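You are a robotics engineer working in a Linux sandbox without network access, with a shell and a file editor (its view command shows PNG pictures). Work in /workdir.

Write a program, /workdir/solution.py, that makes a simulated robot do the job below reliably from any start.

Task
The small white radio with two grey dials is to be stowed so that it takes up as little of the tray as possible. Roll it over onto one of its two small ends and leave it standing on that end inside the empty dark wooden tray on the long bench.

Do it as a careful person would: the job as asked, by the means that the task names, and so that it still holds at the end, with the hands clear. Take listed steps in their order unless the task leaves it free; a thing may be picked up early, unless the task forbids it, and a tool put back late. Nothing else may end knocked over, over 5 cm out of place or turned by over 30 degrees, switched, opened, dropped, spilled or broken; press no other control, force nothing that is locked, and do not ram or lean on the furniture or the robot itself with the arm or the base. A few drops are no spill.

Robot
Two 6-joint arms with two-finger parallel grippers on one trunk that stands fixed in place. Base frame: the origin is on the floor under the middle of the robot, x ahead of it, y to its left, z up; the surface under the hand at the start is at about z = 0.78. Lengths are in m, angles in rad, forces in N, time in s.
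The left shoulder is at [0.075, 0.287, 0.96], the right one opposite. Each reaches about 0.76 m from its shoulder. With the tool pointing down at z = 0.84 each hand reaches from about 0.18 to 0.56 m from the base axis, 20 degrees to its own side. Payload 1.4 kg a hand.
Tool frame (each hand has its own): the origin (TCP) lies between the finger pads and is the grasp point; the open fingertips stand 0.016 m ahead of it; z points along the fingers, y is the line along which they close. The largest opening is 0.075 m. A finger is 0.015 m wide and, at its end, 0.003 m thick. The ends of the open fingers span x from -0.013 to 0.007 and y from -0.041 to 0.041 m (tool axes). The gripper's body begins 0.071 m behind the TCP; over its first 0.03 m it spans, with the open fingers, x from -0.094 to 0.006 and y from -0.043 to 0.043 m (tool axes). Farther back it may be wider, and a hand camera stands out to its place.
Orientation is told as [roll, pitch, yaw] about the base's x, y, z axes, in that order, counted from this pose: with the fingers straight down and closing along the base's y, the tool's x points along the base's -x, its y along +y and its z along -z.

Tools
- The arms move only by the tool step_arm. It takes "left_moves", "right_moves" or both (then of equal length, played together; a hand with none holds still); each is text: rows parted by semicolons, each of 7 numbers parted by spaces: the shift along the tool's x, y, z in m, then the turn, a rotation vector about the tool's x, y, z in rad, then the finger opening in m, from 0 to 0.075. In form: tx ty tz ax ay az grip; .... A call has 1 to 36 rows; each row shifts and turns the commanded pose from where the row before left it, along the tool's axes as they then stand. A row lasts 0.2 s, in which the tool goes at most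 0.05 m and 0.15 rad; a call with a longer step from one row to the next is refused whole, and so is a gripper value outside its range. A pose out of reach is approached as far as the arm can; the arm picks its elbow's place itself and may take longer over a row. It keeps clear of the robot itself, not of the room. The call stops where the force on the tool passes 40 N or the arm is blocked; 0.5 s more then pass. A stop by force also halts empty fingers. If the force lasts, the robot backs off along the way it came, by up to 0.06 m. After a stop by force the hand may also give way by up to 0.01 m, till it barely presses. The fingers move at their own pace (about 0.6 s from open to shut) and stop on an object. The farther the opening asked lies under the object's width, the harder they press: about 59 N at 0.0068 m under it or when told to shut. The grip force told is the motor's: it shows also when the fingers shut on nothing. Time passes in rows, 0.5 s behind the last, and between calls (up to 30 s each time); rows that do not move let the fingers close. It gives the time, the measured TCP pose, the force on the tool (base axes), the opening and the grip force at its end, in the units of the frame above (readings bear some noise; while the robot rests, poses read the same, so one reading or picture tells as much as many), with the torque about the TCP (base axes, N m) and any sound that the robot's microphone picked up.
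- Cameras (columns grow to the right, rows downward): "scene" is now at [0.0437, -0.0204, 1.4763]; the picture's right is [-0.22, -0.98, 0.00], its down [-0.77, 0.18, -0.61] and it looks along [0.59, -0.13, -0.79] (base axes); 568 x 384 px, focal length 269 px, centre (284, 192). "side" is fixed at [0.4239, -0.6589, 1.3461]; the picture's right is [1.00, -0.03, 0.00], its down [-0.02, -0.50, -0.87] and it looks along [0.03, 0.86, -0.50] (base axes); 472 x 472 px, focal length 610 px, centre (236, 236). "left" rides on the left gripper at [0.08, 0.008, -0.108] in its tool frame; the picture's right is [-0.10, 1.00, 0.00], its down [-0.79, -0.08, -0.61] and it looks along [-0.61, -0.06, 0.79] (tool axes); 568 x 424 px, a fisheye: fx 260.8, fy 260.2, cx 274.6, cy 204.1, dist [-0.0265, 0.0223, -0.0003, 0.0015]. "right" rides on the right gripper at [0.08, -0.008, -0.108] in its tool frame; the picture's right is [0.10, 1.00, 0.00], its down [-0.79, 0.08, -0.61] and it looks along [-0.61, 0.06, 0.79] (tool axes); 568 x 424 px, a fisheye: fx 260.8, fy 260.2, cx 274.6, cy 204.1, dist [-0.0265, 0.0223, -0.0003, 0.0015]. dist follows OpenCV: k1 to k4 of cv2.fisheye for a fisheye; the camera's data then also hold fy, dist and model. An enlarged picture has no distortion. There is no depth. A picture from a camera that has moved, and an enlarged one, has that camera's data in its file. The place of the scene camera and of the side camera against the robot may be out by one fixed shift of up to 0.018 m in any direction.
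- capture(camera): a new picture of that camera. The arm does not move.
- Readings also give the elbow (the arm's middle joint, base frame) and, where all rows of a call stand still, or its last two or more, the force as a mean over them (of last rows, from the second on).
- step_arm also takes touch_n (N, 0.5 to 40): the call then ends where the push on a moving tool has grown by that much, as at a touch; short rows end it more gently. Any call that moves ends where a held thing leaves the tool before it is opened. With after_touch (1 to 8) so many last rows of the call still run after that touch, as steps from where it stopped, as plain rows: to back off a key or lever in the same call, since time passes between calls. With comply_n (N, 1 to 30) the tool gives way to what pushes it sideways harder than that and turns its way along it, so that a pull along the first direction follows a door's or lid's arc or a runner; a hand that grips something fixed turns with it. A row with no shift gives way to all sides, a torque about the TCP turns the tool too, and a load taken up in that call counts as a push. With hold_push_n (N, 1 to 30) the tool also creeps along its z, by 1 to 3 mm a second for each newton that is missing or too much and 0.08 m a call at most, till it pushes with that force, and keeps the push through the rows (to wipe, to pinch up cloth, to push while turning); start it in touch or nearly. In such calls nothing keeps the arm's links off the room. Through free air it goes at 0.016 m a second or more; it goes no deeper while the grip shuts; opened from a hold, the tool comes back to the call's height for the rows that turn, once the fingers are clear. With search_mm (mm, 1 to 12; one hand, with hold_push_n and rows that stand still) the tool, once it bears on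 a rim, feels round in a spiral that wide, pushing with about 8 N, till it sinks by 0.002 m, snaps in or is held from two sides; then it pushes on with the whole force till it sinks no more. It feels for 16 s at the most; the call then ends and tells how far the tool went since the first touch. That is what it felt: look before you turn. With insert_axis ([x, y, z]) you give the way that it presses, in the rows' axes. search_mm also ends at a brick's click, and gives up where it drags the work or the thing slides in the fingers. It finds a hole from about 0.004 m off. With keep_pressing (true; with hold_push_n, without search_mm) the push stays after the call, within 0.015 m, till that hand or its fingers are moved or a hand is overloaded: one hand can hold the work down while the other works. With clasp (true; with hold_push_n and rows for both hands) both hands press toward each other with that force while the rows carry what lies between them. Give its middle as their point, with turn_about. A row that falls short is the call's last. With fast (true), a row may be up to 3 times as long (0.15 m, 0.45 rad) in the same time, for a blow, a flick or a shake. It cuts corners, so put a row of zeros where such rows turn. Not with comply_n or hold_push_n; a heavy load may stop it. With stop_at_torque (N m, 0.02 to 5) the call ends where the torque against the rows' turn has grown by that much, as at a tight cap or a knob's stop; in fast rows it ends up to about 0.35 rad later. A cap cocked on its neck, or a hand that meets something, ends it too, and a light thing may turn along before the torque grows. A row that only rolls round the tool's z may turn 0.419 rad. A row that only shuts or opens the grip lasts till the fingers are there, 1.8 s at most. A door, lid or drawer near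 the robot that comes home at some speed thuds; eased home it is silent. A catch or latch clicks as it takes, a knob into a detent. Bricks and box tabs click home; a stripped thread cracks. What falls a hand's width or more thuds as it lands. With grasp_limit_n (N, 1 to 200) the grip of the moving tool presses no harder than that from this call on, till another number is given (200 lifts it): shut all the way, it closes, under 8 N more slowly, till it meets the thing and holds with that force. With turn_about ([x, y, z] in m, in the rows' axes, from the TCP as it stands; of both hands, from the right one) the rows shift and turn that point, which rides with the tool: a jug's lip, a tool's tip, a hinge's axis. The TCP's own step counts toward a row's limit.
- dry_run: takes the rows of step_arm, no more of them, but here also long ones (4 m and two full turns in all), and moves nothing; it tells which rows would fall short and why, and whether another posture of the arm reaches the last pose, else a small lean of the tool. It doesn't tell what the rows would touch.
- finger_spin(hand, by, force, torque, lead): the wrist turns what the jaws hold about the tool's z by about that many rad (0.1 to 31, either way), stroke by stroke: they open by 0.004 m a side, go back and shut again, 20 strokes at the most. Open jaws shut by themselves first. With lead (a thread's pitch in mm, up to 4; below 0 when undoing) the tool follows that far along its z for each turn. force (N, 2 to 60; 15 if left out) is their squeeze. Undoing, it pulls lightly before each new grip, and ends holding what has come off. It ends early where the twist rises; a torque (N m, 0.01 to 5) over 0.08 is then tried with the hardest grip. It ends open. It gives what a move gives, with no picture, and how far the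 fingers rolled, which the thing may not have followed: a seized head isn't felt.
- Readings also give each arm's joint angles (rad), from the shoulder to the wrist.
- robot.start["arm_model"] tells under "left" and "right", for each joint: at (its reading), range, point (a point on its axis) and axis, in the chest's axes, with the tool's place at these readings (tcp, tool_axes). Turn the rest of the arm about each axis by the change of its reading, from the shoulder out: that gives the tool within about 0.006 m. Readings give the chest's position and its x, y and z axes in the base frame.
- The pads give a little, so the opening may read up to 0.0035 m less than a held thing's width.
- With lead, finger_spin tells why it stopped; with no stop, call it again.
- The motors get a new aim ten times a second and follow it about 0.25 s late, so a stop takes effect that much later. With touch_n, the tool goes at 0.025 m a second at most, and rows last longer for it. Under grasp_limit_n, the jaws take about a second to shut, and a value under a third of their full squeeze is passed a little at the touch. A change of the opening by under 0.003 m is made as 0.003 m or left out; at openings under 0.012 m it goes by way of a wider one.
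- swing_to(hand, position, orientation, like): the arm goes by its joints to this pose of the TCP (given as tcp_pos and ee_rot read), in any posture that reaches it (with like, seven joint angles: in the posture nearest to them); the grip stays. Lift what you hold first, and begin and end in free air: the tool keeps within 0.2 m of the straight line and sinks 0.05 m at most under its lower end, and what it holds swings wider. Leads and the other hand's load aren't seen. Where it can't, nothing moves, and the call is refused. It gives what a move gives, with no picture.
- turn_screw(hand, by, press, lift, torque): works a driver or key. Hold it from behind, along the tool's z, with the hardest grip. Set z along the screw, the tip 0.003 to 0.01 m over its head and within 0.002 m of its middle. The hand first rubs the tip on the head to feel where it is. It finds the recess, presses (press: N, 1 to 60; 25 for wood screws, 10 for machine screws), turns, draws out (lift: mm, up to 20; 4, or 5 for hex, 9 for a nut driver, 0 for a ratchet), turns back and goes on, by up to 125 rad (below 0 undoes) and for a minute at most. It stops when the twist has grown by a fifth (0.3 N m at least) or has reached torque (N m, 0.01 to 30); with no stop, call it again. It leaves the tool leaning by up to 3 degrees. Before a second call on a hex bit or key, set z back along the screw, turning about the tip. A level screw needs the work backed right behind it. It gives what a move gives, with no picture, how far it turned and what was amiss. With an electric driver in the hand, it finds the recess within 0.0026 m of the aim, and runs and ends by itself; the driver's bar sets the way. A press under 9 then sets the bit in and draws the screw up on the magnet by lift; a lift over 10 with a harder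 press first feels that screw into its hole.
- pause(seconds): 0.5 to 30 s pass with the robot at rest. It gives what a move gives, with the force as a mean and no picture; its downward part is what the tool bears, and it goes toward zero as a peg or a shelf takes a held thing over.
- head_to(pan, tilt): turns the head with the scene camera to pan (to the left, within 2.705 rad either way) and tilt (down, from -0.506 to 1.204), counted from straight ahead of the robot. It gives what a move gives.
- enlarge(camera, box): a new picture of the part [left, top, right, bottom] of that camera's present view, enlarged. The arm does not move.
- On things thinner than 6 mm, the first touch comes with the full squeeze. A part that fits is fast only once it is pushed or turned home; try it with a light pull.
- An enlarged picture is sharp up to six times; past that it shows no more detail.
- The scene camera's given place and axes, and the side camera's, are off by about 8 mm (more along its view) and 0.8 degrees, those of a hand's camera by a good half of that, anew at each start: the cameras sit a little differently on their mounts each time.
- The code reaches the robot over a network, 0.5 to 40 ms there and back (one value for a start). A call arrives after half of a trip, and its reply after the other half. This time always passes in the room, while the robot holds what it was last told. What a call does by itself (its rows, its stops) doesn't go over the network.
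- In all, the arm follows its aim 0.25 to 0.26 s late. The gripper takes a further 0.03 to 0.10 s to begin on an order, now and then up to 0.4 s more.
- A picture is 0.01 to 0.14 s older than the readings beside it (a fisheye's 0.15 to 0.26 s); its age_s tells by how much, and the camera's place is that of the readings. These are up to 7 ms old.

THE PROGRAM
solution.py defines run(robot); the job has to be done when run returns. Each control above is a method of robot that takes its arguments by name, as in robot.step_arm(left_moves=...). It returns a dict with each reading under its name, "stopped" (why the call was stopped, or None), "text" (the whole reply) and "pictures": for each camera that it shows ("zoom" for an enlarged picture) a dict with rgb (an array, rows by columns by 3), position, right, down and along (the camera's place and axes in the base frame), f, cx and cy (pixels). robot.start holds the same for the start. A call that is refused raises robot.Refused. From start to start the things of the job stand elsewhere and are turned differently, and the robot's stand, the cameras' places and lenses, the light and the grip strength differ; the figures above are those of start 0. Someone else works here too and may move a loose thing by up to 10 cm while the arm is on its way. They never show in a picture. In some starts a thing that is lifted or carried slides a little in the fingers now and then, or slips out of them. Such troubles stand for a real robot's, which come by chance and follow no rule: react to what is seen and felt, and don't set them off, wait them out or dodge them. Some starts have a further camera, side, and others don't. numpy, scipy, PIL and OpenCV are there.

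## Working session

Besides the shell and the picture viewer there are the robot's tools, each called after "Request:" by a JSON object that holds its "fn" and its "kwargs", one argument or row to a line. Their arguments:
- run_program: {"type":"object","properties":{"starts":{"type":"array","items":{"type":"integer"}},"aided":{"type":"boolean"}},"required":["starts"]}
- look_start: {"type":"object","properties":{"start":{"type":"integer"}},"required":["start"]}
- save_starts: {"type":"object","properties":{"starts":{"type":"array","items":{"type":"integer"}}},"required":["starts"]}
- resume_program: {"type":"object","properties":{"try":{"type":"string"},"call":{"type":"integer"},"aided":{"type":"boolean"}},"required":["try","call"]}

Start 0 reads:
time_s: 0.0
left_tcp_pos: [0.2493, 0.1084, 1.026]
left_ee_rot: [0.005, 0.01, -0.002]
left_contact_force: [-0.2, -0.3, 0.3]
left_ft_torque: [-0.06, 0.03, -0.03]
left_gripper_width: 0.0749
left_grip_force: 0.0
left_joint angles: [0.686, 0.138, 0.0, 1.496, 1.518, 1.567, 0.684]
left_elbow: [0.103, 0.264, 1.221]
right_tcp_pos: [0.2853, -0.1707, 1.0263]
right_ee_rot: [0.009, 0.0, 0.003]
right_contact_force: [-0.3, -0.5, 0.4]
right_ft_torque: [0.03, -0.01, -0.08]
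right_gripper_width: 0.0749
right_grip_force: 0.0
right_joint angles: [0.443, 0.112, 0.0, 1.522, 1.503, 1.562, 0.44]
right_elbow: [0.105, -0.2789, 1.222]
chest position: [0.0002, 0.0001, 0.96]
chest axes: [[1.0, 0.0004, 0.0], [-0.0004, 1.0, 0.0], [0.0, 0.0, 1.0]]
head pan, tilt: [-0.223, 0.916]
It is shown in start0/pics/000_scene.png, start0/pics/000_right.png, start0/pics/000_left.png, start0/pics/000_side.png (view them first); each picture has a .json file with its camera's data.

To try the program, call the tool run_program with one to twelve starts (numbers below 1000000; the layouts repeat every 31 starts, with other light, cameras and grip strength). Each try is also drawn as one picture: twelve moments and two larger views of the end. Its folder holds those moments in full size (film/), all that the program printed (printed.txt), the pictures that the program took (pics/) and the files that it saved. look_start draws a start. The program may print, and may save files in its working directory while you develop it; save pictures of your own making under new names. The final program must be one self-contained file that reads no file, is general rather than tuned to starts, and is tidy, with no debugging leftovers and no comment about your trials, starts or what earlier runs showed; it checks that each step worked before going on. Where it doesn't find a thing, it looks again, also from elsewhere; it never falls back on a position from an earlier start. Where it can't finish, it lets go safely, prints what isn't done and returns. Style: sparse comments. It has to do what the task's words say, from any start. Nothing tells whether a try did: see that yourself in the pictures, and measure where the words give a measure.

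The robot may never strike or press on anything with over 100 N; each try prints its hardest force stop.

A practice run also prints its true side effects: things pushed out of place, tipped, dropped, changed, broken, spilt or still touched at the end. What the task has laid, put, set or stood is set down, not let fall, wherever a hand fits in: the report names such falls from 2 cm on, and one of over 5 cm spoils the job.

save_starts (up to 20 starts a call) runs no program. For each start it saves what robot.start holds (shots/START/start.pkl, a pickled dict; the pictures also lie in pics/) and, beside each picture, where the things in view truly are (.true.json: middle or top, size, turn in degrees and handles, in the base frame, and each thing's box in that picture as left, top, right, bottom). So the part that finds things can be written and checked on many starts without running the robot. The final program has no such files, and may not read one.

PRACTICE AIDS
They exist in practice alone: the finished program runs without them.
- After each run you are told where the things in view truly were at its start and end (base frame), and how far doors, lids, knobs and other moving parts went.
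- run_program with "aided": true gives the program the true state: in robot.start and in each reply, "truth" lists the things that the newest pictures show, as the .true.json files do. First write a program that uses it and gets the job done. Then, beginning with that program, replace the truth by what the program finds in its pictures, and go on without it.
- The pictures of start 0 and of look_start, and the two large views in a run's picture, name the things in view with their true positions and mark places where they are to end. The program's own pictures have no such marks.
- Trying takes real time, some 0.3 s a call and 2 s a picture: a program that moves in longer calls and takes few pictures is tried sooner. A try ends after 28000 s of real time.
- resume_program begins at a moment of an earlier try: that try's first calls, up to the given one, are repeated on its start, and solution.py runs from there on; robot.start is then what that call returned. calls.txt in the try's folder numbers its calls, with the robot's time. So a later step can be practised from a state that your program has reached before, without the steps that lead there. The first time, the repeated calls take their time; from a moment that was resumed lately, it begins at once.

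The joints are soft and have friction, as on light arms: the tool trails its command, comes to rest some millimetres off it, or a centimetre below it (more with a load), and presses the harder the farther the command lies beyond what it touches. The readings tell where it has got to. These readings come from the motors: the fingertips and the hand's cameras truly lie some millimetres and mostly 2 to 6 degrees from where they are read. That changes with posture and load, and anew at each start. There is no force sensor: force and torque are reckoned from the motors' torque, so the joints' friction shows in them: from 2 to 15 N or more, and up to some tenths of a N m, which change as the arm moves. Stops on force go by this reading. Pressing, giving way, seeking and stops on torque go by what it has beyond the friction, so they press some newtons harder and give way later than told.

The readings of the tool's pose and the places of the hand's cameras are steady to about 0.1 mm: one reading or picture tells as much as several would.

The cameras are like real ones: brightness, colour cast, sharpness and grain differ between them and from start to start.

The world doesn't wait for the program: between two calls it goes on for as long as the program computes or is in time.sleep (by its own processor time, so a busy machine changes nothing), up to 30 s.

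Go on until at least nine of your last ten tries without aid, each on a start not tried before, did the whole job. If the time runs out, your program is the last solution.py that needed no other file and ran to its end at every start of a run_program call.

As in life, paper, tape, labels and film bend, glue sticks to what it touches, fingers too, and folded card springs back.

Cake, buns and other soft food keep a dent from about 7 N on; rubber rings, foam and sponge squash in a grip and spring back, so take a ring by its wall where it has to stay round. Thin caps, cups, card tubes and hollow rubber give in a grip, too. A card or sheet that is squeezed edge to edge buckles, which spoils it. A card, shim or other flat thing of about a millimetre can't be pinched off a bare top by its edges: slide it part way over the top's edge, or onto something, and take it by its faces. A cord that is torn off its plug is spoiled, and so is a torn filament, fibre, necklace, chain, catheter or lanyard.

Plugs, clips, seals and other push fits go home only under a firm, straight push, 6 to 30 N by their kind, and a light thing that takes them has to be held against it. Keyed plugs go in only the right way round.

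```bash
cd /workdir; ls -laR . | head -50; cat start0/pics/*.json; nproc; python3 -c "import cv2, scipy, numpy; print(cv2.__version__, scipy.__version__, numpy.__version__)"
```

```text
.:
total 16
drwxr-xr-x  4 agent agent 4096 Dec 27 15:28 .
drwxr-xr-x 22 root  root  4096 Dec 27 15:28 ..
drwxr-xr-x  2 agent agent 4096 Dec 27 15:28 pics
drwxr-xr-x  3 agent agent 4096 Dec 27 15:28 start0

./pics:
total 8
drwxr-xr-x 2 agent agent 4096 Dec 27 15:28 .
drwxr-xr-x 4 agent agent 4096 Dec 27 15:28 ..

./start0:
total 12
drwxr-xr-x 3 agent agent 4096 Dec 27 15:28 .
drwxr-xr-x 4 agent agent 4096 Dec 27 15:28 ..
drwxr-xr-x 2 agent agent 4096 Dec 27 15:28 pics

./start0/pics:
total 1280
drwxr-xr-x 2 agent agent   4096 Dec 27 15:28 .
drwxr-xr-x 3 agent agent   4096 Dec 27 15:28 ..
-rw-r--r-- 1 agent agent    274 Jan  1  1970 000_left.json
-rw-r--r-- 1 agent agent 294587 Jan  1  1970 000_left.png
-rw-r--r-- 1 agent agent    276 Jan  1  1970 000_right.json
-rw-r--r-- 1 agent agent 357249 Jan  1  1970 000_right.png
-rw-r--r-- 1 agent agent    199 Jan  1  1970 000_scene.json
-rw-r--r-- 1 agent agent 287498 Jan  1  1970 000_scene.png
-rw-r--r-- 1 agent agent    199 Jan  1  1970 000_side.json
-rw-r--r-- 1 agent agent 338969 Jan  1  1970 000_side.png
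{"position": [0.1707, 0.1148, 1.135], "right": [0.0991, 0.995, 0.0036], "down": [0.7931, -0.0812, 0.6036], "along": [0.6009, -0.0569, -0.7973], "f": 260.8, "cx": 274.6, "cy": 204.1, "fy": 260.2, "dist": [-0.0265, 0.0223, -0.0003, 0.0015], "model": "fisheye", "age_s": 0.162}{"position": [0.2061, -0.1799, 1.1343], "right": [-0.1017, 0.9948, 0.0096], "down": [0.7869, 0.0745, 0.6125], "along": [0.6086, 0.0698, -0.7904], "f": 260.8, "cx": 274.6, "cy": 204.1, "fy": 260.2, "dist": [-0.0265, 0.0223, -0.0003, 0.0015], "model": "fisheye", "age_s": 0.199}{"position": [0.0437, -0.0204, 1.4763], "right": [-0.2215, -0.9752, 0.0], "down": [-0.7734, 0.1757, -0.6091], "along": [0.594, -0.1349, -0.7931], "f": 269.4, "cx": 284.0, "cy": 192.0, "age_s": 0.049}{"position": [0.4239, -0.6589, 1.3461], "right": [0.9994, -0.0342, 0.0], "down": [-0.0172, -0.5013, -0.8651], "along": [0.0296, 0.8646, -0.5016], "f": 610.5, "cx": 236.0, "cy": 236.0, "age_s": 0.121}2
4.12.0 1.16.1 2.3.5
```

View /workdir/start0/pics/000_scene.png

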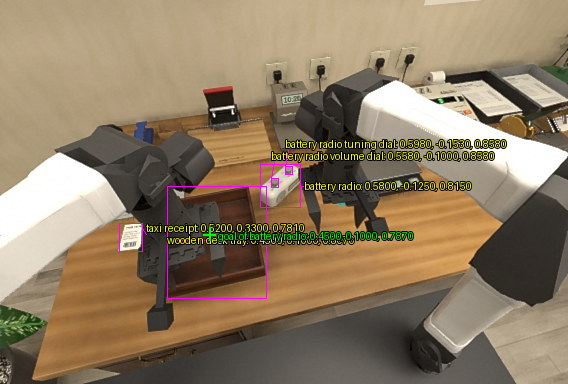

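View /workdir/start0/pics/000_right.png

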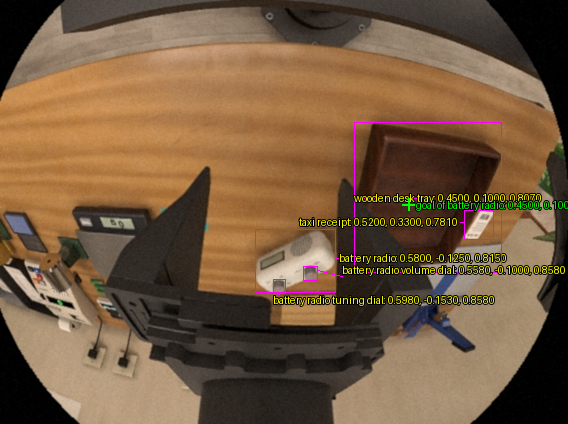

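View /workdir/start0/pics/000_left.png

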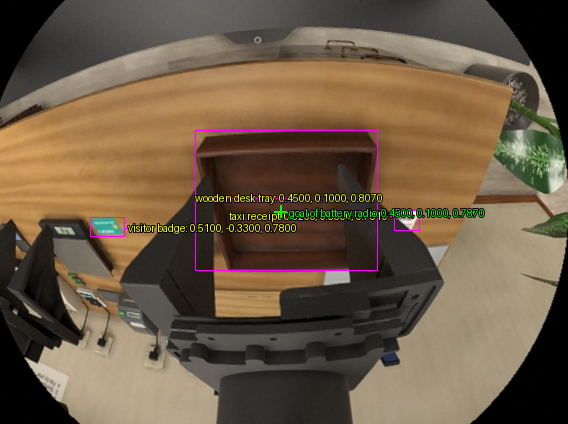

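View /workdir/start0/pics/000_side.png

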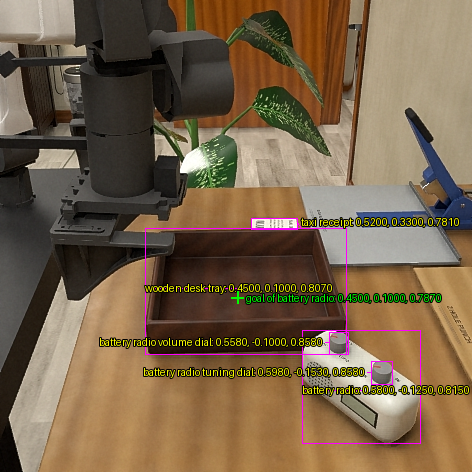

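Request:
{"fn": "save_starts", "kwargs": {
  "starts": [0,1,2,3,4,5,6,7,8,9,10,11,12,13,14,15,16,17,18,19]
}}

```text
shots/0: start.pkl, pics/000_scene.true.json, pics/000_right.true.json, pics/000_left.true.json, pics/000_side.true.json
shots/1: start.pkl, pics/000_scene.true.json, pics/000_right.true.json, pics/000_left.true.json, pics/000_side.true.json
shots/2: start.pkl, pics/000_scene.true.json, pics/000_right.true.json, pics/000_left.true.json, pics/000_side.true.json
shots/3: start.pkl, pics/000_scene.true.json, pics/000_right.true.json, pics/000_left.true.json, pics/000_side.true.json
shots/4: start.pkl, pics/000_scene.true.json, pics/000_right.true.json, pics/000_left.true.json, pics/000_side.true.json
shots/5: start.pkl, pics/000_scene.true.json, pics/000_right.true.json, pics/000_left.true.json, pics/000_side.true.json
shots/6: start.pkl, pics/000_scene.true.json, pics/000_right.true.json, pics/000_left.true.json, pics/000_side.true.json
shots/7: start.pkl, pics/000_scene.true.json, pics/000_right.true.json, pics/000_left.true.json, pics/000_side.true.json
shots/8: start.pkl, pics/000_scene.true.json, pics/000_right.true.json, pics/000_left.true.json, pics/000_side.true.json
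shots/9: start.pkl, pics/000_scene.true.json, pics/000_right.true.json, pics/000_left.true.json, pics/000_side.true.json
shots/10: start.pkl, pics/000_scene.true.json, pics/000_right.true.json, pics/000_left.true.json, pics/000_side.true.json
shots/11: start.pkl, pics/000_scene.true.json, pics/000_right.true.json, pics/000_left.true.json, pics/000_side.true.json
shots/12: start.pkl, pics/000_scene.true.json, pics/000_right.true.json, pics/000_left.true.json, pics/000_side.true.json
shots/13: start.pkl, pics/000_scene.true.json, pics/000_right.true.json, pics/000_left.true.json, pics/000_side.true.json
shots/14: start.pkl, pics/000_scene.true.json, pics/000_right.true.json, pics/000_left.true.json, pics/000_side.true.json
shots/15: start.pkl, pics/000_scene.true.json, pics/000_right.true.json, pics/000_left.true.json, pics/000_side.true.json
shots/16: start.pkl, pics/000_scene.true.json, pics/000_right.true.json, pics/000_left.true.json, pics/000_side.true.json
shots/17: start.pkl, pics/000_scene.true.json, pics/000_right.true.json, pics/000_left.true.json, pics/000_side.true.json
shots/18: start.pkl, pics/000_scene.true.json, pics/000_right.true.json, pics/000_left.true.json, pics/000_side.true.json
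shots/19: start.pkl, pics/000_scene.true.json, pics/000_right.true.json, pics/000_left.true.json, pics/000_side.true.json
```

```bash
cd /workdir; ls shots/0 shots/0/pics; cat shots/0/pics/000_scene.true.json; echo; python3 -c "
import pickle, pprint
s=pickle.load(open('shots/0/start.pkl','rb'))
for k,v in s.items():
    if k=='pictures':
        for c,p in v.items():
            print(c,{a:(b if a!='rgb' else b.shape) for a,b in p.items()})
    else:
        print(k); pprint.pprint(v, width=200)
"
```

```text
shots/0:
pics
start.pkl

shots/0/pics:
000_left.json
000_left.png
000_left.true.json
000_right.json
000_right.png
000_right.true.json
000_scene.json
000_scene.png
000_scene.true.json
000_side.json
000_side.png
000_side.true.json
{"time_s": 0.0, "things": [{"name": "battery radio", "centre": [0.58, -0.125, 0.815], "size": [0.15, 0.06, 0.07], "yaw": -53.0, "tilt": 0, "foot_top_z": [0.78, 0.85], "box": [260, 164, 300, 207]}, {"name": "wooden desk tray", "centre": [0.45, 0.1, 0.807], "size": [0.25, 0.27, 0.055], "yaw": 90.0, "tilt": 0, "foot_top_z": [0.78, 0.835], "box": [167, 186, 266, 298]}, {"name": "battery radio volume dial", "centre": [0.558, -0.1, 0.858], "handles": [[0.558, -0.1, 0.859]], "moves": "turns", "axis": [0.0, 0.0, -1.0], "pivot": [0.558, -0.1, 0.85], "now": -0.0, "shut_open": [0.0, 240.0], "box": [271, 178, 278, 187]}, {"name": "battery radio tuning dial", "centre": [0.598, -0.153, 0.858], "handles": [[0.598, -0.153, 0.859]], "moves": "turns", "axis": [0.0, 0.0, -1.0], "pivot": [0.598, -0.153, 0.85], "now": -0.0, "shut_open": [0.0, 270.0], "box": [285, 166, 292, 174]}, {"name": "visitor badge", "centre": [0.51, -0.33, 0.78], "size": [0.086, 0.054, 0.001], "yaw": -87.0, "tilt": 0, "foot_top_z": [0.78, 0.781]}, {"name": "taxi receipt", "centre": [0.52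, 0.33, 0.781], "corners": [[0.475, 0.306, 0.78], [0.56, 0.298, 0.78], [0.565, 0.355, 0.78], [0.48, 0.362, 0.78]], "top_z": 0.781, "own_corners": [[0.48, 0.362, 0.78], [0.475, 0.306, 0.78], [0.56, 0.298, 0.78], [0.565, 0.355, 0.78]], "lies_open": 1.0, "box": [119, 223, 142, 251]}]}
stopped
None
text
('time_s: 0.0\n'
 'left_tcp_pos: [0.2493, 0.1084, 1.026]\n'
 'left_ee_rot: [0.005, 0.01, -0.002]\n'
 'left_contact_force: [-0.2, -0.3, 0.3]\n'
 'left_ft_torque: [-0.06, 0.03, -0.03]\n'
 'left_gripper_width: 0.0749\n'
 'left_grip_force: 0.0\n'
 'left_joint angles: [0.686, 0.138, 0.0, 1.496, 1.518, 1.567, 0.684]\n'
 'left_elbow: [0.103, 0.264, 1.221]\n'
 'right_tcp_pos: [0.2853, -0.1707, 1.0263]\n'
 'right_ee_rot: [0.009, 0.0, 0.003]\n'
 'right_contact_force: [-0.3, -0.5, 0.4]\n'
 'right_ft_torque: [0.03, -0.01, -0.08]\n'
 'right_gripper_width: 0.0749\n'
 'right_grip_force: 0.0\n'
 'right_joint angles: [0.443, 0.112, 0.0, 1.522, 1.503, 1.562, 0.44]\n'
 'right_elbow: [0.105, -0.2789, 1.222]\n'
 'chest position: [0.0002, 0.0001, 0.96]\n'
 'chest axes: [[1.0, 0.0004, 0.0], [-0.0004, 1.0, 0.0], [0.0, 0.0, 1.0]]\n'
 'head pan, tilt: [-0.223, 0.916]')
time_s
0.0
left_tcp_pos
[0.2493, 0.1084, 1.026]
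left_ee_rot
[0.005, 0.01, -0.002]
left_contact_force
[-0.2, -0.3, 0.3]
left_ft_torque
[-0.06, 0.03, -0.03]
left_gripper_width
0.0749
left_grip_force
0.0
left_joint angles
[0.686, 0.138, 0.0, 1.496, 1.518, 1.567, 0.684]
left_elbow
[0.103, 0.264, 1.221]
right_tcp_pos
[0.2853, -0.1707, 1.0263]
right_ee_rot
[0.009, 0.0, 0.003]
right_contact_force
[-0.3, -0.5, 0.4]
right_ft_torque
[0.03, -0.01, -0.08]
right_gripper_width
0.0749
right_grip_force
0.0
right_joint angles
[0.443, 0.112, 0.0, 1.522, 1.503, 1.562, 0.44]
right_elbow
[0.105, -0.2789, 1.222]
chest position
[0.0002, 0.0001, 0.96]
chest axes
[[1.0, 0.0004, 0.0], [-0.0004, 1.0, 0.0], [0.0, 0.0, 1.0]]
head pan, tilt
[-0.223, 0.916]
scene {'position': array([ 0.0437, -0.0204,  1.4763]), 'right': array([-0.2215, -0.9752,  0.    ]), 'down': array([-0.7734,  0.1757, -0.6091]), 'along': array([ 0.594 , -0.1349, -0.7931]), 'f': 269.4, 'cx': 284.0, 'cy': 192.0, 'age_s': 0.049, 'rgb': (384, 568, 3)}
right {'position': array([ 0.2061, -0.1799,  1.1343]), 'right': array([-0.1017,  0.9948,  0.0096]), 'down': array([0.7869, 0.0745, 0.6125]), 'along': array([ 0.6086,  0.0698, -0.7904]), 'f': 260.8, 'cx': 274.6, 'cy': 204.1, 'fy': 260.2, 'dist': array([-0.0265,  0.0223, -0.0003,  0.0015]), 'model': 'fisheye', 'age_s': 0.199, 'rgb': (424, 568, 3)}
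left {'position': array([0.1707, 0.1148, 1.135 ]), 'right': array([0.0991, 0.995 , 0.0036]), 'down': array([ 0.7931, -0.0812,  0.6036]), 'along': array([ 0.6009, -0.0569, -0.7973]), 'f': 260.8, 'cx': 274.6, 'cy': 204.1, 'fy': 260.2, 'dist': array([-0.0265,  0.0223, -0.0003,  0.0015]), 'model': 'fisheye', 'age_s': 0.162, 'rgb': (424, 568, 3)}
side {'position': array([ 0.4239, -0.6589,  1.3461]), 'right': array([ 0.9994, -0.0342,  0.    ]), 'down': array([-0.0172, -0.5013, -0.8651]), 'along': array([ 0.0296,  0.8646, -0.5016]), 'f': 610.5, 'cx': 236.0, 'cy': 236.0, 'age_s': 0.121, 'rgb': (472, 472, 3)}
arm_model
{'left': {'at': [0.68679, 0.1384, 0.0, 1.49627, 1.51844, 1.56783, 0.68452],
          'axis': [[0.0, 0.0, -1.0], [0.634, 0.7733, 0.0], [0.0, 0.0, 0.0], [0.634, 0.7733, 0.0], [0.634, 0.7733, 0.0], [0.7733, -0.634, -0.0115], [0.0108, -0.0049, 0.9999]],
          'point': [[0.06, 0.3, -0.0409], [0.0755, 0.2873, 0.0], [0.0755, 0.2873, 0.0], [0.1036, 0.2642, 0.2615], [0.2956, 0.1068, 0.3057], [0.3255, 0.0823, 0.2313], [0.2946, 0.1075, 0.1964]],
          'range': [[-2.58309, 3.01942], [-1.53589, 2.05949], [0.0, 0.0], [0.03491, 3.05433], [-1.53589, 1.53589], [0.03491, 3.10669], [-2.05949, 2.05949]],
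          'slides': [False, False, False, False, False, False, False],
          'tcp': [0.2492, 0.1083, 0.0659],
          'tool_axes': [[-0.9999, 0.0022, 0.0108], [0.0022, 1.0, 0.0049], [-0.0108, 0.0049, -0.9999]]},
 'right': {'at': [0.44314, 0.11222, 0.0, 1.52245, 1.50343, 1.5619, 0.43965],
           'axis': [[0.0, 0.0, 1.0], [-0.4288, 0.9034, 0.0], [0.0, 0.0, 0.0], [-0.4288, 0.9034, 0.0], [-0.4288, 0.9034, 0.0], [-0.9034, -0.4288, -0.0034], [-0.0008, 0.0095, -1.0]],
           'point': [[0.06, -0.3, -0.0409], [0.0781, -0.2914, 0.0], [0.0781, -0.2914, 0.0], [0.1048, -0.2787, 0.2623], [0.3291, -0.1722, 0.3066], [0.365, -0.1552, 0.2327], [0.3293, -0.1718, 0.1973]],
           'range': [[-2.58309, 3.01942], [-1.53589, 2.05949], [0.0, 0.0], [0.03491, 3.05433], [-1.53589, 1.53589], [0.03491, 3.10669], [-2.05949, 2.05949]],
           'slides': [False, False, False, False, False, False, False],
           'tcp': [0.2852, -0.1707, 0.0663],
           'tool_axes': [[-1.0, -0.0035, 0.0007], [-0.0035, 0.9999, 0.0095], [-0.0008, 0.0095, -1.0]]}}
```

Request:
{"fn": "save_starts", "kwargs": {
  "starts": [20,21,22,23,24,25,26,27,28,29,30]
}}

```text
shots/20: start.pkl, pics/000_scene.true.json, pics/000_right.true.json, pics/000_left.true.json, pics/000_side.true.json
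shots/21: start.pkl, pics/000_scene.true.json, pics/000_right.true.json, pics/000_left.true.json, pics/000_side.true.json
shots/22: start.pkl, pics/000_scene.true.json, pics/000_right.true.json, pics/000_left.true.json, pics/000_side.true.json
shots/23: start.pkl, pics/000_scene.true.json, pics/000_right.true.json, pics/000_left.true.json, pics/000_side.true.json
shots/24: start.pkl, pics/000_scene.true.json, pics/000_right.true.json, pics/000_left.true.json, pics/000_side.true.json
shots/25: start.pkl, pics/000_scene.true.json, pics/000_right.true.json, pics/000_left.true.json, pics/000_side.true.json
shots/26: start.pkl, pics/000_scene.true.json, pics/000_right.true.json, pics/000_left.true.json, pics/000_side.true.json
shots/27: start.pkl, pics/000_scene.true.json, pics/000_right.true.json, pics/000_left.true.json, pics/000_side.true.json
shots/28: start.pkl, pics/000_scene.true.json, pics/000_right.true.json, pics/000_left.true.json, pics/000_side.true.json
shots/29: start.pkl, pics/000_scene.true.json, pics/000_right.true.json, pics/000_left.true.json, pics/000_side.true.json
shots/30: start.pkl, pics/000_scene.true.json, pics/000_right.true.json, pics/000_left.true.json, pics/000_side.true.json
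```

```bash
cd /workdir; cat > summ.py <<'E'
import pickle, json, glob, os
for i in sorted(int(x) for x in os.listdir('shots')):
    s=pickle.load(open(f'shots/{i}/start.pkl','rb'))
    th={}
    for f in glob.glob(f'shots/{i}/pics/*.true.json'):
        for t in json.load(open(f))['things']: th[t['name']]=t
    print(i, list(s['pictures']), 'L',s['left_tcp_pos'],'R',s['right_tcp_pos'], s['text'].split('\n')[-3:], )
    for n,t in th.items():
        if 'dial' in n: print('     ',n,t['centre'])
        else: print('     ',n,t.get('centre'),t.get('size'),t.get('yaw'),t.get('tilt'),t.get('foot_top_z'))
E
python3 summ.py
```

```text
0 ['scene', 'right', 'left', 'side'] L [0.2493, 0.1084, 1.026] R [0.2853, -0.1707, 1.0263] ['chest position: [0.0002, 0.0001, 0.96]', 'chest axes: [[1.0, 0.0004, 0.0], [-0.0004, 1.0, 0.0], [0.0, 0.0, 1.0]]', 'head pan, tilt: [-0.223, 0.916]']
      battery radio [0.58, -0.125, 0.815] [0.15, 0.06, 0.07] -53.0 0 [0.78, 0.85]
      wooden desk tray [0.45, 0.1, 0.807] [0.25, 0.27, 0.055] 90.0 0 [0.78, 0.835]
      battery radio volume dial [0.558, -0.1, 0.858]
      battery radio tuning dial [0.598, -0.153, 0.858]
      visitor badge [0.51, -0.33, 0.78] [0.086, 0.054, 0.001] -87.0 0 [0.78, 0.781]
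      taxi receipt [0.52, 0.33, 0.781] None None None None
1 ['scene', 'right', 'left', 'side'] L [0.2544, 0.1018, 1.0265] R [0.2652, -0.4562, 1.0254] ['chest position: [-0.0, -0.0001, 0.9601]', 'chest axes: [[1.0, 0.0, 0.0], [0.0, 1.0, 0.0], [0.0, 0.0, 1.0]]', 'head pan, tilt: [0.134, 1.011]']
      battery radio [0.539, -0.068, 0.815] [0.15, 0.06, 0.07] 54.0 0 [0.78, 0.85]
      wooden desk tray [0.436, 0.173, 0.807] [0.25, 0.27, 0.055] -2.0 0 [0.78, 0.835]
      postal scale tare key [0.502, -0.495, 0.81] None None None None
      battery radio volume dial [0.522, -0.097, 0.858]
      battery radio tuning dial [0.561, -0.043, 0.858]
      postal scale [0.58, -0.44, 0.799] [0.2, 0.2, 0.038] -90.0 0 [0.78, 0.818]
      visitor badge [0.51, -0.28, 0.78] [0.086, 0.054, 0.001] -87.0 0 [0.78, 0.781]
2 ['scene', 'right', 'left', 'side'] L [0.2545, 0.1029, 1.0265] R [0.2715, -0.192, 1.026] ['chest position: [0.0, -0.0001, 0.9601]', 'chest axes: [[1.0, 0.0004, 0.0], [-0.0004, 1.0, 0.0], [0.0, 0.0, 1.0]]', 'head pan, tilt: [0.412, 1.105]']
      battery radio [0.494, -0.135, 0.815] [0.15, 0.06, 0.07] 102.0 0 [0.78, 0.85]
      wooden desk tray [0.311, 0.118, 0.807] [0.25, 0.27, 0.055] -87.0 0 [0.78, 0.835]
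      battery radio volume dial [0.504, -0.166, 0.858]
      battery radio tuning dial [0.49, -0.102, 0.858]
      visitor badge [0.51, -0.28, 0.78] [0.086, 0.054, 0.001] -87.0 0 [0.78, 0.781]
      postal scale tare key [0.502, -0.495, 0.81] None None None None
3 ['scene', 'right', 'left', 'side'] L [0.2547, 0.0979, 1.0269] R [0.2534, -0.1017, 1.0267] ['chest position: [-0.0, 0.0, 0.9599]', 'chest axes: [[1.0, 0.0, 0.0], [0.0, 1.0, 0.0], [0.0, 0.0, 1.0]]', 'head pan, tilt: [0.11, 1.012]']
      battery radio [0.58, -0.039, 0.815] [0.15, 0.06, 0.07] 176.0 0 [0.78, 0.85]
      wooden desk tray [0.45, 0.15, 0.807] [0.25, 0.27, 0.055] 90.0 0 [0.78, 0.835]
      battery radio tuning dial [0.547, -0.033, 0.858]
      visitor badge [0.51, -0.28, 0.78] [0.086, 0.054, 0.001] -87.0 0 [0.78, 0.781]
      battery radio volume dial [0.613, -0.039, 0.858]
4 ['scene', 'right', 'left', 'side'] L [0.2901, 0.1659, 1.0261] R [0.2483, -0.117, 1.0253] ['chest position: [0.0, 0.0, 0.9599]', 'chest axes: [[1.0, 0.0004, 0.0], [-0.0004, 1.0, 0.0], [0.0, 0.0, 1.0]]', 'head pan, tilt: [0.106, 1.07]']
      battery radio [0.625, -0.059, 0.815] [0.15, 0.06, 0.07] -162.0 0 [0.78, 0.85]
      wooden desk tray [0.475, 0.178, 0.807] [0.25, 0.27, 0.055] 94.0 0 [0.78, 0.835]
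      battery radio tuning dial [0.593, -0.066, 0.858]
      visitor badge [0.56, -0.23, 0.78] [0.086, 0.054, 0.001] -87.0 0 [0.78, 0.781]
      battery radio volume dial [0.656, -0.046, 0.858]
5 ['scene', 'right', 'left', 'side'] L [0.2912, 0.1647, 1.0261] R [0.3938, -0.3, 0.8843] ['chest position: [0.0001, 0.0001, 0.9602]', 'chest axes: [[1.0, 0.0, 0.0], [0.0, 1.0, 0.0], [0.0, 0.0, 1.0]]', 'head pan, tilt: [-0.066, 0.873]']
      battery radio [0.496, -0.02, 0.815] [0.15, 0.06, 0.07] -40.0 0 [0.78, 0.85]
      wooden desk tray [0.45, 0.2, 0.807] [0.25, 0.27, 0.055] 90.0 0 [0.78, 0.835]
      visitor badge [0.51, -0.23, 0.78] [0.086, 0.054, 0.001] -87.0 0 [0.78, 0.781]
      postal scale tare key [0.502, -0.445, 0.81] None None None None
      postal scale [0.58, -0.39, 0.799] [0.2, 0.2, 0.038] -90.0 0 [0.78, 0.818]
      battery radio tuning dial [0.519, -0.044, 0.858]
      battery radio volume dial [0.469, -0.001, 0.858]
      sharpener crank [0.68, -0.575, 0.841] None None None None
      taxi receipt [0.52, 0.43, 0.781] None None None None
      label printer print key [0.838, -0.341, 0.851] None None None None
6 ['scene', 'right', 'left', 'side'] L [0.3055, 0.3, 1.0265] R [0.2943, -0.1582, 1.0266] ['chest position: [-0.0001, 0.0001, 0.96]', 'chest axes: [[1.0, 0.0004, 0.0], [-0.0004, 1.0, 0.0], [0.0, 0.0, 1.0]]', 'head pan, tilt: [0.044, 1.033]']
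      battery radio [0.523, -0.153, 0.815] [0.15, 0.06, 0.07] 153.0 0 [0.78, 0.85]
      wooden desk tray [0.446, 0.078, 0.807] [0.25, 0.27, 0.055] 96.0 0 [0.78, 0.835]
      battery radio tuning dial [0.495, -0.135, 0.858]
      battery radio volume dial [0.554, -0.165, 0.858]
      taxi receipt [0.57, 0.38, 0.781] None None None None
      visitor badge [0.56, -0.28, 0.78] [0.086, 0.054, 0.001] -87.0 0 [0.78, 0.781]
      top bench drawer near the plant [0.488, 0.33, 0.64] None None None None
7 ['scene', 'right', 'left', 'side'] L [0.2573, 0.0842, 1.0279] R [0.2458, -0.482, 1.0248] ['chest position: [-0.0002, 0.0, 0.9601]', 'chest axes: [[1.0, 0.0004, 0.0], [-0.0004, 1.0, 0.0], [0.0, 0.0, 1.0]]', 'head pan, tilt: [-0.101, 0.953]']
      battery radio [0.548, -0.125, 0.815] [0.15, 0.06, 0.07] -46.0 0 [0.78, 0.85]
      wooden desk tray [0.4, 0.1, 0.807] [0.25, 0.27, 0.055] 90.0 0 [0.78, 0.835]
      postal scale tare key [0.452, -0.545, 0.81] None None None None
      visitor badge [0.46, -0.33, 0.78] [0.086, 0.054, 0.001] -87.0 0 [0.78, 0.781]
      battery radio volume dial [0.523, -0.103, 0.858]
      postal scale [0.53, -0.49, 0.799] [0.2, 0.2, 0.038] -90.0 0 [0.78, 0.818]
      taxi receipt [0.47, 0.33, 0.781] None None None None
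      battery radio tuning dial [0.569, -0.15, 0.858]
8 ['scene', 'right', 'left', 'side'] L [0.2512, 0.1017, 1.0266] R [0.2645, -0.4587, 1.023] ['chest position: [-0.0, 0.0001, 0.96]', 'chest axes: [[1.0, 0.0004, 0.0], [-0.0004, 1.0, 0.0], [0.0, 0.0, 1.0]]', 'head pan, tilt: [0.106, 0.951]']
      battery radio [0.518, -0.075, 0.815] [0.15, 0.06, 0.07] 109.0 0 [0.78, 0.85]
      wooden desk tray [0.36, 0.172, 0.807] [0.25, 0.27, 0.055] 172.0 0 [0.78, 0.835]
      postal scale tare key [0.502, -0.495, 0.81] None None None None
      battery radio tuning dial [0.51, -0.043, 0.858]
      battery radio volume dial [0.532, -0.105, 0.858]
      visitor badge [0.51, -0.28, 0.78] [0.086, 0.054, 0.001] -87.0 0 [0.78, 0.781]
      postal scale [0.58, -0.44, 0.799] [0.2, 0.2, 0.038] -90.0 0 [0.78, 0.818]
9 ['scene', 'right', 'left', 'side'] L [0.2625, 0.0792, 1.0267] R [0.2471, -0.4805, 1.0253] ['chest position: [-0.0001, -0.0002, 0.9598]', 'chest axes: [[1.0, 0.0004, 0.0], [-0.0004, 1.0, 0.0], [0.0, 0.0, 1.0]]', 'head pan, tilt: [0.354, 1.143]']
      battery radio [0.575, -0.159, 0.815] [0.15, 0.06, 0.07] -38.0 0 [0.78, 0.85]
      wooden desk tray [0.356, 0.184, 0.807] [0.25, 0.27, 0.055] 72.0 0 [0.78, 0.835]
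      postal scale tare key [0.502, -0.495, 0.81] None None None None
      battery radio volume dial [0.547, -0.141, 0.858]
      postal scale [0.58, -0.44, 0.799] [0.2, 0.2, 0.038] -90.0 0 [0.78, 0.818]
      visitor badge [0.51, -0.28, 0.78] [0.086, 0.054, 0.001] -87.0 0 [0.78, 0.781]
10 ['scene', 'right', 'left', 'side'] L [0.2494, 0.1135, 1.0262] R [0.2542, -0.1016, 1.0269] ['chest position: [-0.0, -0.0, 0.96]', 'chest axes: [[1.0, 0.0, 0.0], [0.0, 1.0, 0.0], [0.0, 0.0, 1.0]]', 'head pan, tilt: [-0.028, 0.892]']
      battery radio [0.547, -0.055, 0.815] [0.15, 0.06, 0.07] 161.0 0 [0.78, 0.85]
      wooden desk tray [0.428, 0.194, 0.807] [0.25, 0.27, 0.055] 91.0 0 [0.78, 0.835]
      battery radio tuning dial [0.517, -0.041, 0.858]
      battery radio volume dial [0.579, -0.063, 0.858]
      visitor badge [0.51, -0.28, 0.78] [0.086, 0.054, 0.001] -87.0 0 [0.78, 0.781]
11 ['scene', 'right', 'left', 'side'] L [0.2871, 0.1675, 1.0265] R [0.273, -0.4468, 1.0218] ['chest position: [0.0, 0.0, 0.96]', 'chest axes: [[1.0, 0.0, 0.0], [0.0, 1.0, 0.0], [0.0, 0.0, 1.0]]', 'head pan, tilt: [0.37, 0.986]']
      battery radio [0.499, -0.034, 0.815] [0.15, 0.06, 0.07] 172.0 0 [0.78, 0.85]
      wooden desk tray [0.401, 0.169, 0.807] [0.25, 0.27, 0.055] 8.0 0 [0.78, 0.835]
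      battery radio tuning dial [0.467, -0.026, 0.858]
      postal scale tare key [0.502, -0.495, 0.81] None None None None
      battery radio volume dial [0.532, -0.036, 0.858]
      visitor badge [0.51, -0.28, 0.78] [0.086, 0.054, 0.001] -87.0 0 [0.78, 0.781]
      postal scale [0.58, -0.44, 0.799] [0.2, 0.2, 0.038] -90.0 0 [0.78, 0.818]
      taxi receipt [0.52, 0.38, 0.781] None None None None
      top bench drawer near the plant [0.438, 0.33, 0.64] None None None None
12 ['scene', 'right', 'left', 'side'] L [0.2564, 0.0967, 1.0265] R [0.2938, -0.165, 1.0294] ['chest position: [-0.0, -0.0002, 0.96]', 'chest axes: [[1.0, 0.0004, 0.0], [-0.0004, 1.0, 0.0], [0.0, 0.0, 1.0]]', 'head pan, tilt: [0.161, 1.159]']
      battery radio [0.466, -0.134, 0.815] [0.15, 0.06, 0.07] 145.0 0 [0.78, 0.85]
      wooden desk tray [0.332, 0.143, 0.807] [0.25, 0.27, 0.055] 81.0 0 [0.78, 0.835]
      battery radio tuning dial [0.441, -0.112, 0.858]
      battery radio volume dial [0.495, -0.15, 0.858]
      visitor badge [0.46, -0.33, 0.78] [0.086, 0.054, 0.001] -87.0 0 [0.78, 0.781]
      taxi receipt [0.47, 0.33, 0.781] None None None None
13 ['scene', 'right', 'left', 'side'] L [0.2942, 0.1561, 1.0268] R [0.2595, -0.4645, 1.0234] ['chest position: [-0.0, -0.0002, 0.9602]', 'chest axes: [[1.0, 0.0, 0.0], [0.0, 1.0, 0.0], [0.0, 0.0, 1.0]]', 'head pan, tilt: [0.499, 1.089]']
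      battery radio [0.478, -0.107, 0.815] [0.15, 0.06, 0.07] 5.0 0 [0.78, 0.85]
      wooden desk tray [0.355, 0.194, 0.807] [0.25, 0.27, 0.055] -153.0 0 [0.78, 0.835]
      postal scale tare key [0.502, -0.445, 0.81] None None None None
      battery radio volume dial [0.445, -0.113, 0.858]
      battery radio tuning dial [0.511, -0.107, 0.858]
      postal scale [0.58, -0.39, 0.799] [0.2, 0.2, 0.038] -90.0 0 [0.78, 0.818]
      visitor badge [0.51, -0.23, 0.78] [0.086, 0.054, 0.001] -87.0 0 [0.78, 0.781]
      taxi receipt [0.52, 0.43, 0.781] None None None None
14 ['scene', 'right', 'left', 'side'] L [0.2619, 0.0763, 1.0251] R [0.3101, -0.242, 1.0261] ['chest position: [-0.0001, 0.0001, 0.96]', 'chest axes: [[1.0, 0.0, 0.0], [0.0, 1.0, 0.0], [0.0, 0.0, 1.0]]', 'head pan, tilt: [0.094, 1.058]']
      battery radio [0.537, -0.196, 0.815] [0.15, 0.06, 0.07] -150.0 0 [0.78, 0.85]
      wooden desk tray [0.379, 0.111, 0.807] [0.25, 0.27, 0.055] 176.0 0 [0.78, 0.835]
      battery radio tuning dial [0.507, -0.21, 0.858]
      battery radio volume dial [0.564, -0.177, 0.858]
      visitor badge [0.51, -0.33, 0.78] [0.086, 0.054, 0.001] -87.0 0 [0.78, 0.781]
      postal scale tare key [0.502, -0.545, 0.81] None None None None
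      postal scale [0.58, -0.49, 0.799] [0.2, 0.2, 0.038] -90.0 0 [0.78, 0.818]
      taxi receipt [0.52, 0.33, 0.781] None None None None
15 ['scene', 'right', 'left', 'side'] L [0.2491, 0.1139, 1.0249] R [0.2948, -0.1553, 1.0264] ['chest position: [0.0, 0.0001, 0.9601]', 'chest axes: [[1.0, 0.0004, 0.0], [-0.0004, 1.0, 0.0], [0.0, 0.0, 1.0]]', 'head pan, tilt: [0.354, 0.955]']
      battery radio [0.552, -0.102, 0.815] [0.15, 0.06, 0.07] -174.0 0 [0.78, 0.85]
      wooden desk tray [0.371, 0.176, 0.807] [0.25, 0.27, 0.055] 167.0 0 [0.78, 0.835]
      battery radio tuning dial [0.519, -0.102, 0.858]
      battery radio volume dial [0.585, -0.095, 0.858]
      visitor badge [0.51, -0.28, 0.78] [0.086, 0.054, 0.001] -87.0 0 [0.78, 0.781]
16 ['scene', 'right', 'left', 'side'] L [0.2583, 0.0871, 1.0257] R [0.3107, -0.2416, 1.026] ['chest position: [0.0001, 0.0, 0.96]', 'chest axes: [[1.0, 0.0, 0.0], [0.0, 1.0, 0.0], [0.0, 0.0, 1.0]]', 'head pan, tilt: [0.068, 1.173]']
      battery radio [0.511, -0.185, 0.815] [0.15, 0.06, 0.07] 118.0 0 [0.78, 0.85]
      wooden desk tray [0.392, 0.102, 0.807] [0.25, 0.27, 0.055] 157.0 0 [0.78, 0.835]
      battery radio tuning dial [0.498, -0.154, 0.858]
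      battery radio volume dial [0.529, -0.213, 0.858]
      visitor badge [0.51, -0.33, 0.78] [0.086, 0.054, 0.001] -87.0 0 [0.78, 0.781]
      postal scale tare key [0.502, -0.545, 0.81] None None None None
      postal scale [0.58, -0.49, 0.799] [0.2, 0.2, 0.038] -90.0 0 [0.78, 0.818]
      taxi receipt [0.52, 0.33, 0.781] None None None None
17 ['scene', 'right', 'left', 'side'] L [0.2519, 0.1052, 1.0266] R [0.2447, -0.4829, 1.0254] ['chest position: [0.0001, -0.0, 0.96]', 'chest axes: [[1.0, 0.0004, 0.0], [-0.0004, 1.0, 0.0], [0.0, 0.0, 1.0]]', 'head pan, tilt: [0.199, 1.164]']
      battery radio [0.468, -0.14, 0.815] [0.15, 0.06, 0.07] -1.0 0 [0.78, 0.85]
      wooden desk tray [0.383, 0.143, 0.807] [0.25, 0.27, 0.055] -152.0 0 [0.78, 0.835]
      postal scale tare key [0.502, -0.495, 0.81] None None None None
      battery radio volume dial [0.435, -0.142, 0.858]
      battery radio tuning dial [0.501, -0.144, 0.858]
      postal scale [0.58, -0.44, 0.799] [0.2, 0.2, 0.038] -90.0 0 [0.78, 0.818]
      visitor badge [0.51, -0.28, 0.78] [0.086, 0.054, 0.001] -87.0 0 [0.78, 0.781]
18 ['scene', 'right', 'left', 'side'] L [0.2518, 0.106, 1.0265] R [0.2519, -0.4714, 1.0235] ['chest position: [0.0, -0.0001, 0.96]', 'chest axes: [[1.0, 0.0, 0.0], [0.0, 1.0, 0.0], [0.0, 0.0, 1.0]]', 'head pan, tilt: [0.18, 0.983]']
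      battery radio [0.484, -0.126, 0.815] [0.15, 0.06, 0.07] 90.0 0 [0.78, 0.85]
      wooden desk tray [0.37, 0.179, 0.807] [0.25, 0.27, 0.055] -108.0 0 [0.78, 0.835]
      postal scale tare key [0.502, -0.495, 0.81] None None None None
      battery radio tuning dial [0.487, -0.093, 0.858]
      battery radio volume dial [0.487, -0.159, 0.858]
      postal scale [0.58, -0.44, 0.799] [0.2, 0.2, 0.038] -90.0 0 [0.78, 0.818]
      visitor badge [0.51, -0.28, 0.78] [0.086, 0.054, 0.001] -87.0 0 [0.78, 0.781]
19 ['scene', 'right', 'left', 'side'] L [0.2555, 0.0926, 1.0271] R [0.2941, -0.1565, 1.0261] ['chest position: [-0.0, -0.0001, 0.9603]', 'chest axes: [[1.0, 0.0004, 0.0], [-0.0004, 1.0, 0.0], [0.0, 0.0, 1.0]]', 'head pan, tilt: [-0.175, 1.108]']
      battery radio [0.542, -0.13, 0.815] [0.15, 0.06, 0.07] 148.0 0 [0.78, 0.85]
      wooden desk tray [0.385, 0.125, 0.807] [0.25, 0.27, 0.055] -18.0 0 [0.78, 0.835]
      battery radio tuning dial [0.516, -0.11, 0.858]
      battery radio volume dial [0.572, -0.145, 0.858]
      visitor badge [0.51, -0.28, 0.78] [0.086, 0.054, 0.001] -87.0 0 [0.78, 0.781]
20 ['scene', 'right', 'left', 'side'] L [0.2654, 0.0663, 1.0256] R [0.2942, -0.156, 1.0262] ['chest position: [-0.0, 0.0001, 0.96]', 'chest axes: [[1.0, 0.0004, 0.0], [-0.0004, 1.0, 0.0], [0.0, 0.0, 1.0]]', 'head pan, tilt: [0.209, 0.85]']
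      battery radio [0.62, -0.182, 0.815] [0.15, 0.06, 0.07] 149.0 0 [0.78, 0.85]
      wooden desk tray [0.459, 0.079, 0.807] [0.25, 0.27, 0.055] -160.0 0 [0.78, 0.835]
      battery radio tuning dial [0.593, -0.162, 0.858]
      battery radio volume dial [0.65, -0.196, 0.858]
      visitor badge [0.56, -0.33, 0.78] [0.086, 0.054, 0.001] -87.0 0 [0.78, 0.781]
21 ['scene', 'right', 'left', 'side'] L [0.2556, 0.0935, 1.0268] R [0.292, -0.1599, 1.0266] ['chest position: [0.0002, 0.0001, 0.9601]', 'chest axes: [[1.0, 0.0004, 0.0], [-0.0004, 1.0, 0.0], [0.0, 0.0, 1.0]]', 'head pan, tilt: [0.009, 1.145]']
      battery radio [0.558, -0.148, 0.815] [0.15, 0.06, 0.07] 17.0 0 [0.78, 0.85]
      wooden desk tray [0.381, 0.074, 0.807] [0.25, 0.27, 0.055] -94.0 0 [0.78, 0.835]
      battery radio volume dial [0.527, -0.16, 0.858]
      battery radio tuning dial [0.59, -0.141, 0.858]
      visitor badge [0.51, -0.33, 0.78] [0.086, 0.054, 0.001] -87.0 0 [0.78, 0.781]
      taxi receipt [0.52, 0.33, 0.781] None None None None
22 ['scene', 'right', 'left', 'side'] L [0.2627, 0.077, 1.0262] R [0.3201, -0.2312, 1.0264] ['chest position: [-0.0001, 0.0001, 0.96]', 'chest axes: [[1.0, 0.0, 0.0], [0.0, 1.0, 0.0], [0.0, 0.0, 1.0]]', 'head pan, tilt: [0.054, 1.066]']
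      battery radio [0.506, -0.188, 0.815] [0.15, 0.06, 0.07] 176.0 0 [0.78, 0.85]
      wooden desk tray [0.352, 0.194, 0.807] [0.25, 0.27, 0.055] -90.0 0 [0.78, 0.835]
      battery radio tuning dial [0.473, -0.183, 0.858]
      battery radio volume dial [0.539, -0.187, 0.858]
      visitor badge [0.46, -0.28, 0.78] [0.086, 0.054, 0.001] -87.0 0 [0.78, 0.781]
      postal scale tare key [0.452, -0.495, 0.81] None None None None
      postal scale [0.53, -0.44, 0.799] [0.2, 0.2, 0.038] -90.0 0 [0.78, 0.818]
      taxi receipt [0.47, 0.38, 0.781] None None None None
23 ['scene', 'right', 'left', 'side'] L [0.3057, 0.298, 1.026] R [0.3086, -0.2446, 1.0261] ['chest position: [-0.0001, 0.0001, 0.96]', 'chest axes: [[1.0, 0.0004, 0.0], [-0.0004, 1.0, 0.0], [0.0, 0.0, 1.0]]', 'head pan, tilt: [0.274, 1.201]']
      battery radio [0.587, -0.161, 0.815] [0.15, 0.06, 0.07] -33.0 0 [0.78, 0.85]
      wooden desk tray [0.334, 0.038, 0.807] [0.25, 0.27, 0.055] 173.0 0 [0.78, 0.835]
      battery radio volume dial [0.558, -0.145, 0.858]
      taxi receipt [0.52, 0.33, 0.781] None None None None
      visitor badge [0.51, -0.33, 0.78] [0.086, 0.054, 0.001] -87.0 0 [0.78, 0.781]
      battery radio tuning dial [0.613, -0.181, 0.858]
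      top bench drawer near the plant [0.438, 0.28, 0.64] None None None None
      postal scale tare key [0.502, -0.545, 0.81] None None None None
      postal scale [0.58, -0.49, 0.799] [0.2, 0.2, 0.038] -90.0 0 [0.78, 0.818]
24 ['scene', 'right', 'left', 'side'] L [0.2549, 0.0999, 1.0263] R [0.2534, -0.1015, 1.0262] ['chest position: [0.0001, 0.0001, 0.9602]', 'chest axes: [[1.0, 0.0, 0.0], [0.0, 1.0, 0.0], [0.0, 0.0, 1.0]]', 'head pan, tilt: [0.255, 0.904]']
      battery radio [0.541, -0.04, 0.815] [0.15, 0.06, 0.07] -174.0 0 [0.78, 0.85]
      wooden desk tray [0.45, 0.15, 0.807] [0.25, 0.27, 0.055] 90.0 0 [0.78, 0.835]
      battery radio tuning dial [0.508, -0.04, 0.858]
      battery radio volume dial [0.574, -0.034, 0.858]
      visitor badge [0.51, -0.28, 0.78] [0.086, 0.054, 0.001] -87.0 0 [0.78, 0.781]
25 ['scene', 'right', 'left', 'side'] L [0.2576, 0.0878, 1.0265] R [0.2821, -0.1744, 1.0259] ['chest position: [-0.0, 0.0001, 0.9599]', 'chest axes: [[1.0, 0.0004, 0.0], [-0.0004, 1.0, 0.0], [0.0, 0.0, 1.0]]', 'head pan, tilt: [0.199, 1.082]']
      battery radio [0.506, -0.145, 0.815] [0.15, 0.06, 0.07] 32.0 0 [0.78, 0.85]
      wooden desk tray [0.372, 0.106, 0.807] [0.25, 0.27, 0.055] -162.0 0 [0.78, 0.835]
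      battery radio volume dial [0.48, -0.165, 0.858]
      battery radio tuning dial [0.536, -0.13, 0.858]
      visitor badge [0.51, -0.28, 0.78] [0.086, 0.054, 0.001] -87.0 0 [0.78, 0.781]
26 ['scene', 'right', 'left', 'side'] L [0.2552, 0.0939, 1.0264] R [0.2406, -0.4854, 1.0226] ['chest position: [-0.0002, -0.0, 0.9599]', 'chest axes: [[1.0, 0.0004, 0.0], [-0.0004, 1.0, 0.0], [0.0, 0.0, 1.0]]', 'head pan, tilt: [0.262, 1.011]']
      battery radio [0.54, -0.169, 0.815] [0.15, 0.06, 0.07] -156.0 0 [0.78, 0.85]
      wooden desk tray [0.414, 0.156, 0.807] [0.25, 0.27, 0.055] 134.0 0 [0.78, 0.835]
      postal scale tare key [0.552, -0.495, 0.81] None None None None
      battery radio tuning dial [0.509, -0.179, 0.858]
      battery radio volume dial [0.569, -0.153, 0.858]
      visitor badge [0.56, -0.28, 0.78] [0.086, 0.054, 0.001] -87.0 0 [0.78, 0.781]
      postal scale [0.63, -0.44, 0.799] [0.2, 0.2, 0.038] -90.0 0 [0.78, 0.818]
27 ['scene', 'right', 'left', 'side'] L [0.2612, 0.0742, 1.0265] R [0.2856, -0.1746, 1.0265] ['chest position: [0.0001, 0.0001, 0.96]', 'chest axes: [[1.0, 0.0004, 0.0], [-0.0004, 1.0, 0.0], [0.0, 0.0, 1.0]]', 'head pan, tilt: [0.281, 1.086]']
      battery radio [0.524, -0.108, 0.815] [0.15, 0.06, 0.07] 7.0 0 [0.78, 0.85]
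      wooden desk tray [0.346, 0.126, 0.807] [0.25, 0.27, 0.055] -161.0 0 [0.78, 0.835]
      battery radio volume dial [0.492, -0.115, 0.858]
      battery radio tuning dial [0.557, -0.107, 0.858]
      visitor badge [0.51, -0.23, 0.78] [0.086, 0.054, 0.001] -87.0 0 [0.78, 0.781]
      postal scale tare key [0.502, -0.445, 0.81] None None None None
      postal scale [0.58, -0.39, 0.799] [0.2, 0.2, 0.038] -90.0 0 [0.78, 0.818]
28 ['scene', 'right', 'left', 'side'] L [0.3056, 0.2984, 1.0264] R [0.3053, -0.2499, 1.0265] ['chest position: [-0.0001, -0.0, 0.9599]', 'chest axes: [[1.0, 0.0004, 0.0], [-0.0004, 1.0, 0.0], [0.0, 0.0, 1.0]]', 'head pan, tilt: [-0.19, 0.948]']
      battery radio [0.565, -0.212, 0.815] [0.15, 0.06, 0.07] -145.0 0 [0.78, 0.85]
      wooden desk tray [0.395, 0.062, 0.807] [0.25, 0.27, 0.055] -13.0 0 [0.78, 0.835]
      battery radio tuning dial [0.536, -0.228, 0.858]
      taxi receipt [0.52, 0.33, 0.781] None None None None
      visitor badge [0.51, -0.33, 0.78] [0.086, 0.054, 0.001] -87.0 0 [0.78, 0.781]
      battery radio volume dial [0.59, -0.191, 0.858]
      top bench drawer near the plant [0.438, 0.28, 0.64] None None None None
      postal scale tare key [0.502, -0.545, 0.81] None None None None
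      postal scale [0.58, -0.49, 0.799] [0.2, 0.2, 0.038] -90.0 0 [0.78, 0.818]
29 ['scene', 'right', 'left', 'side'] L [0.3052, 0.2991, 1.0257] R [0.2188, -0.5056, 1.0242] ['chest position: [-0.0002, -0.0, 0.96]', 'chest axes: [[1.0, 0.0004, 0.0], [-0.0004, 1.0, 0.0], [0.0, 0.0, 1.0]]', 'head pan, tilt: [0.208, 1.138]']
      battery radio [0.503, -0.226, 0.815] [0.15, 0.06, 0.07] -20.0 0 [0.78, 0.85]
      wooden desk tray [0.407, 0.109, 0.807] [0.25, 0.27, 0.055] 81.0 0 [0.78, 0.835]
      taxi receipt [0.52, 0.33, 0.781] None None None None
      postal scale tare key [0.502, -0.545, 0.81] None None None None
      battery radio volume dial [0.471, -0.217, 0.858]
      top bench drawer near the plant [0.438, 0.28, 0.64] None None None None
      visitor badge [0.51, -0.33, 0.78] [0.086, 0.054, 0.001] -87.0 0 [0.78, 0.781]
      postal scale [0.58, -0.49, 0.799] [0.2, 0.2, 0.038] -90.0 0 [0.78, 0.818]
      battery radio tuning dial [0.533, -0.24, 0.858]
30 ['scene', 'right', 'left', 'side'] L [0.2972, 0.15, 1.0266] R [0.2558, -0.0969, 1.0262] ['chest position: [0.0, 0.0002, 0.9599]', 'chest axes: [[1.0, 0.0004, 0.0], [-0.0004, 1.0, 0.0], [0.0, 0.0, 1.0]]', 'head pan, tilt: [0.222, 1.065]']
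      battery radio [0.542, 0.005, 0.815] [0.15, 0.06, 0.07] -94.0 0 [0.78, 0.85]
      wooden desk tray [0.327, 0.135, 0.807] [0.25, 0.27, 0.055] 180.0 0 [0.78, 0.835]
      battery radio volume dial [0.541, 0.038, 0.858]
      battery radio tuning dial [0.537, -0.027, 0.858]
      visitor badge [0.51, -0.28, 0.78] [0.086, 0.054, 0.001] -87.0 0 [0.78, 0.781]
      taxi receipt [0.52, 0.38, 0.781] None None None None
      top bench drawer near the plant [0.438, 0.33, 0.64] None None None None
```

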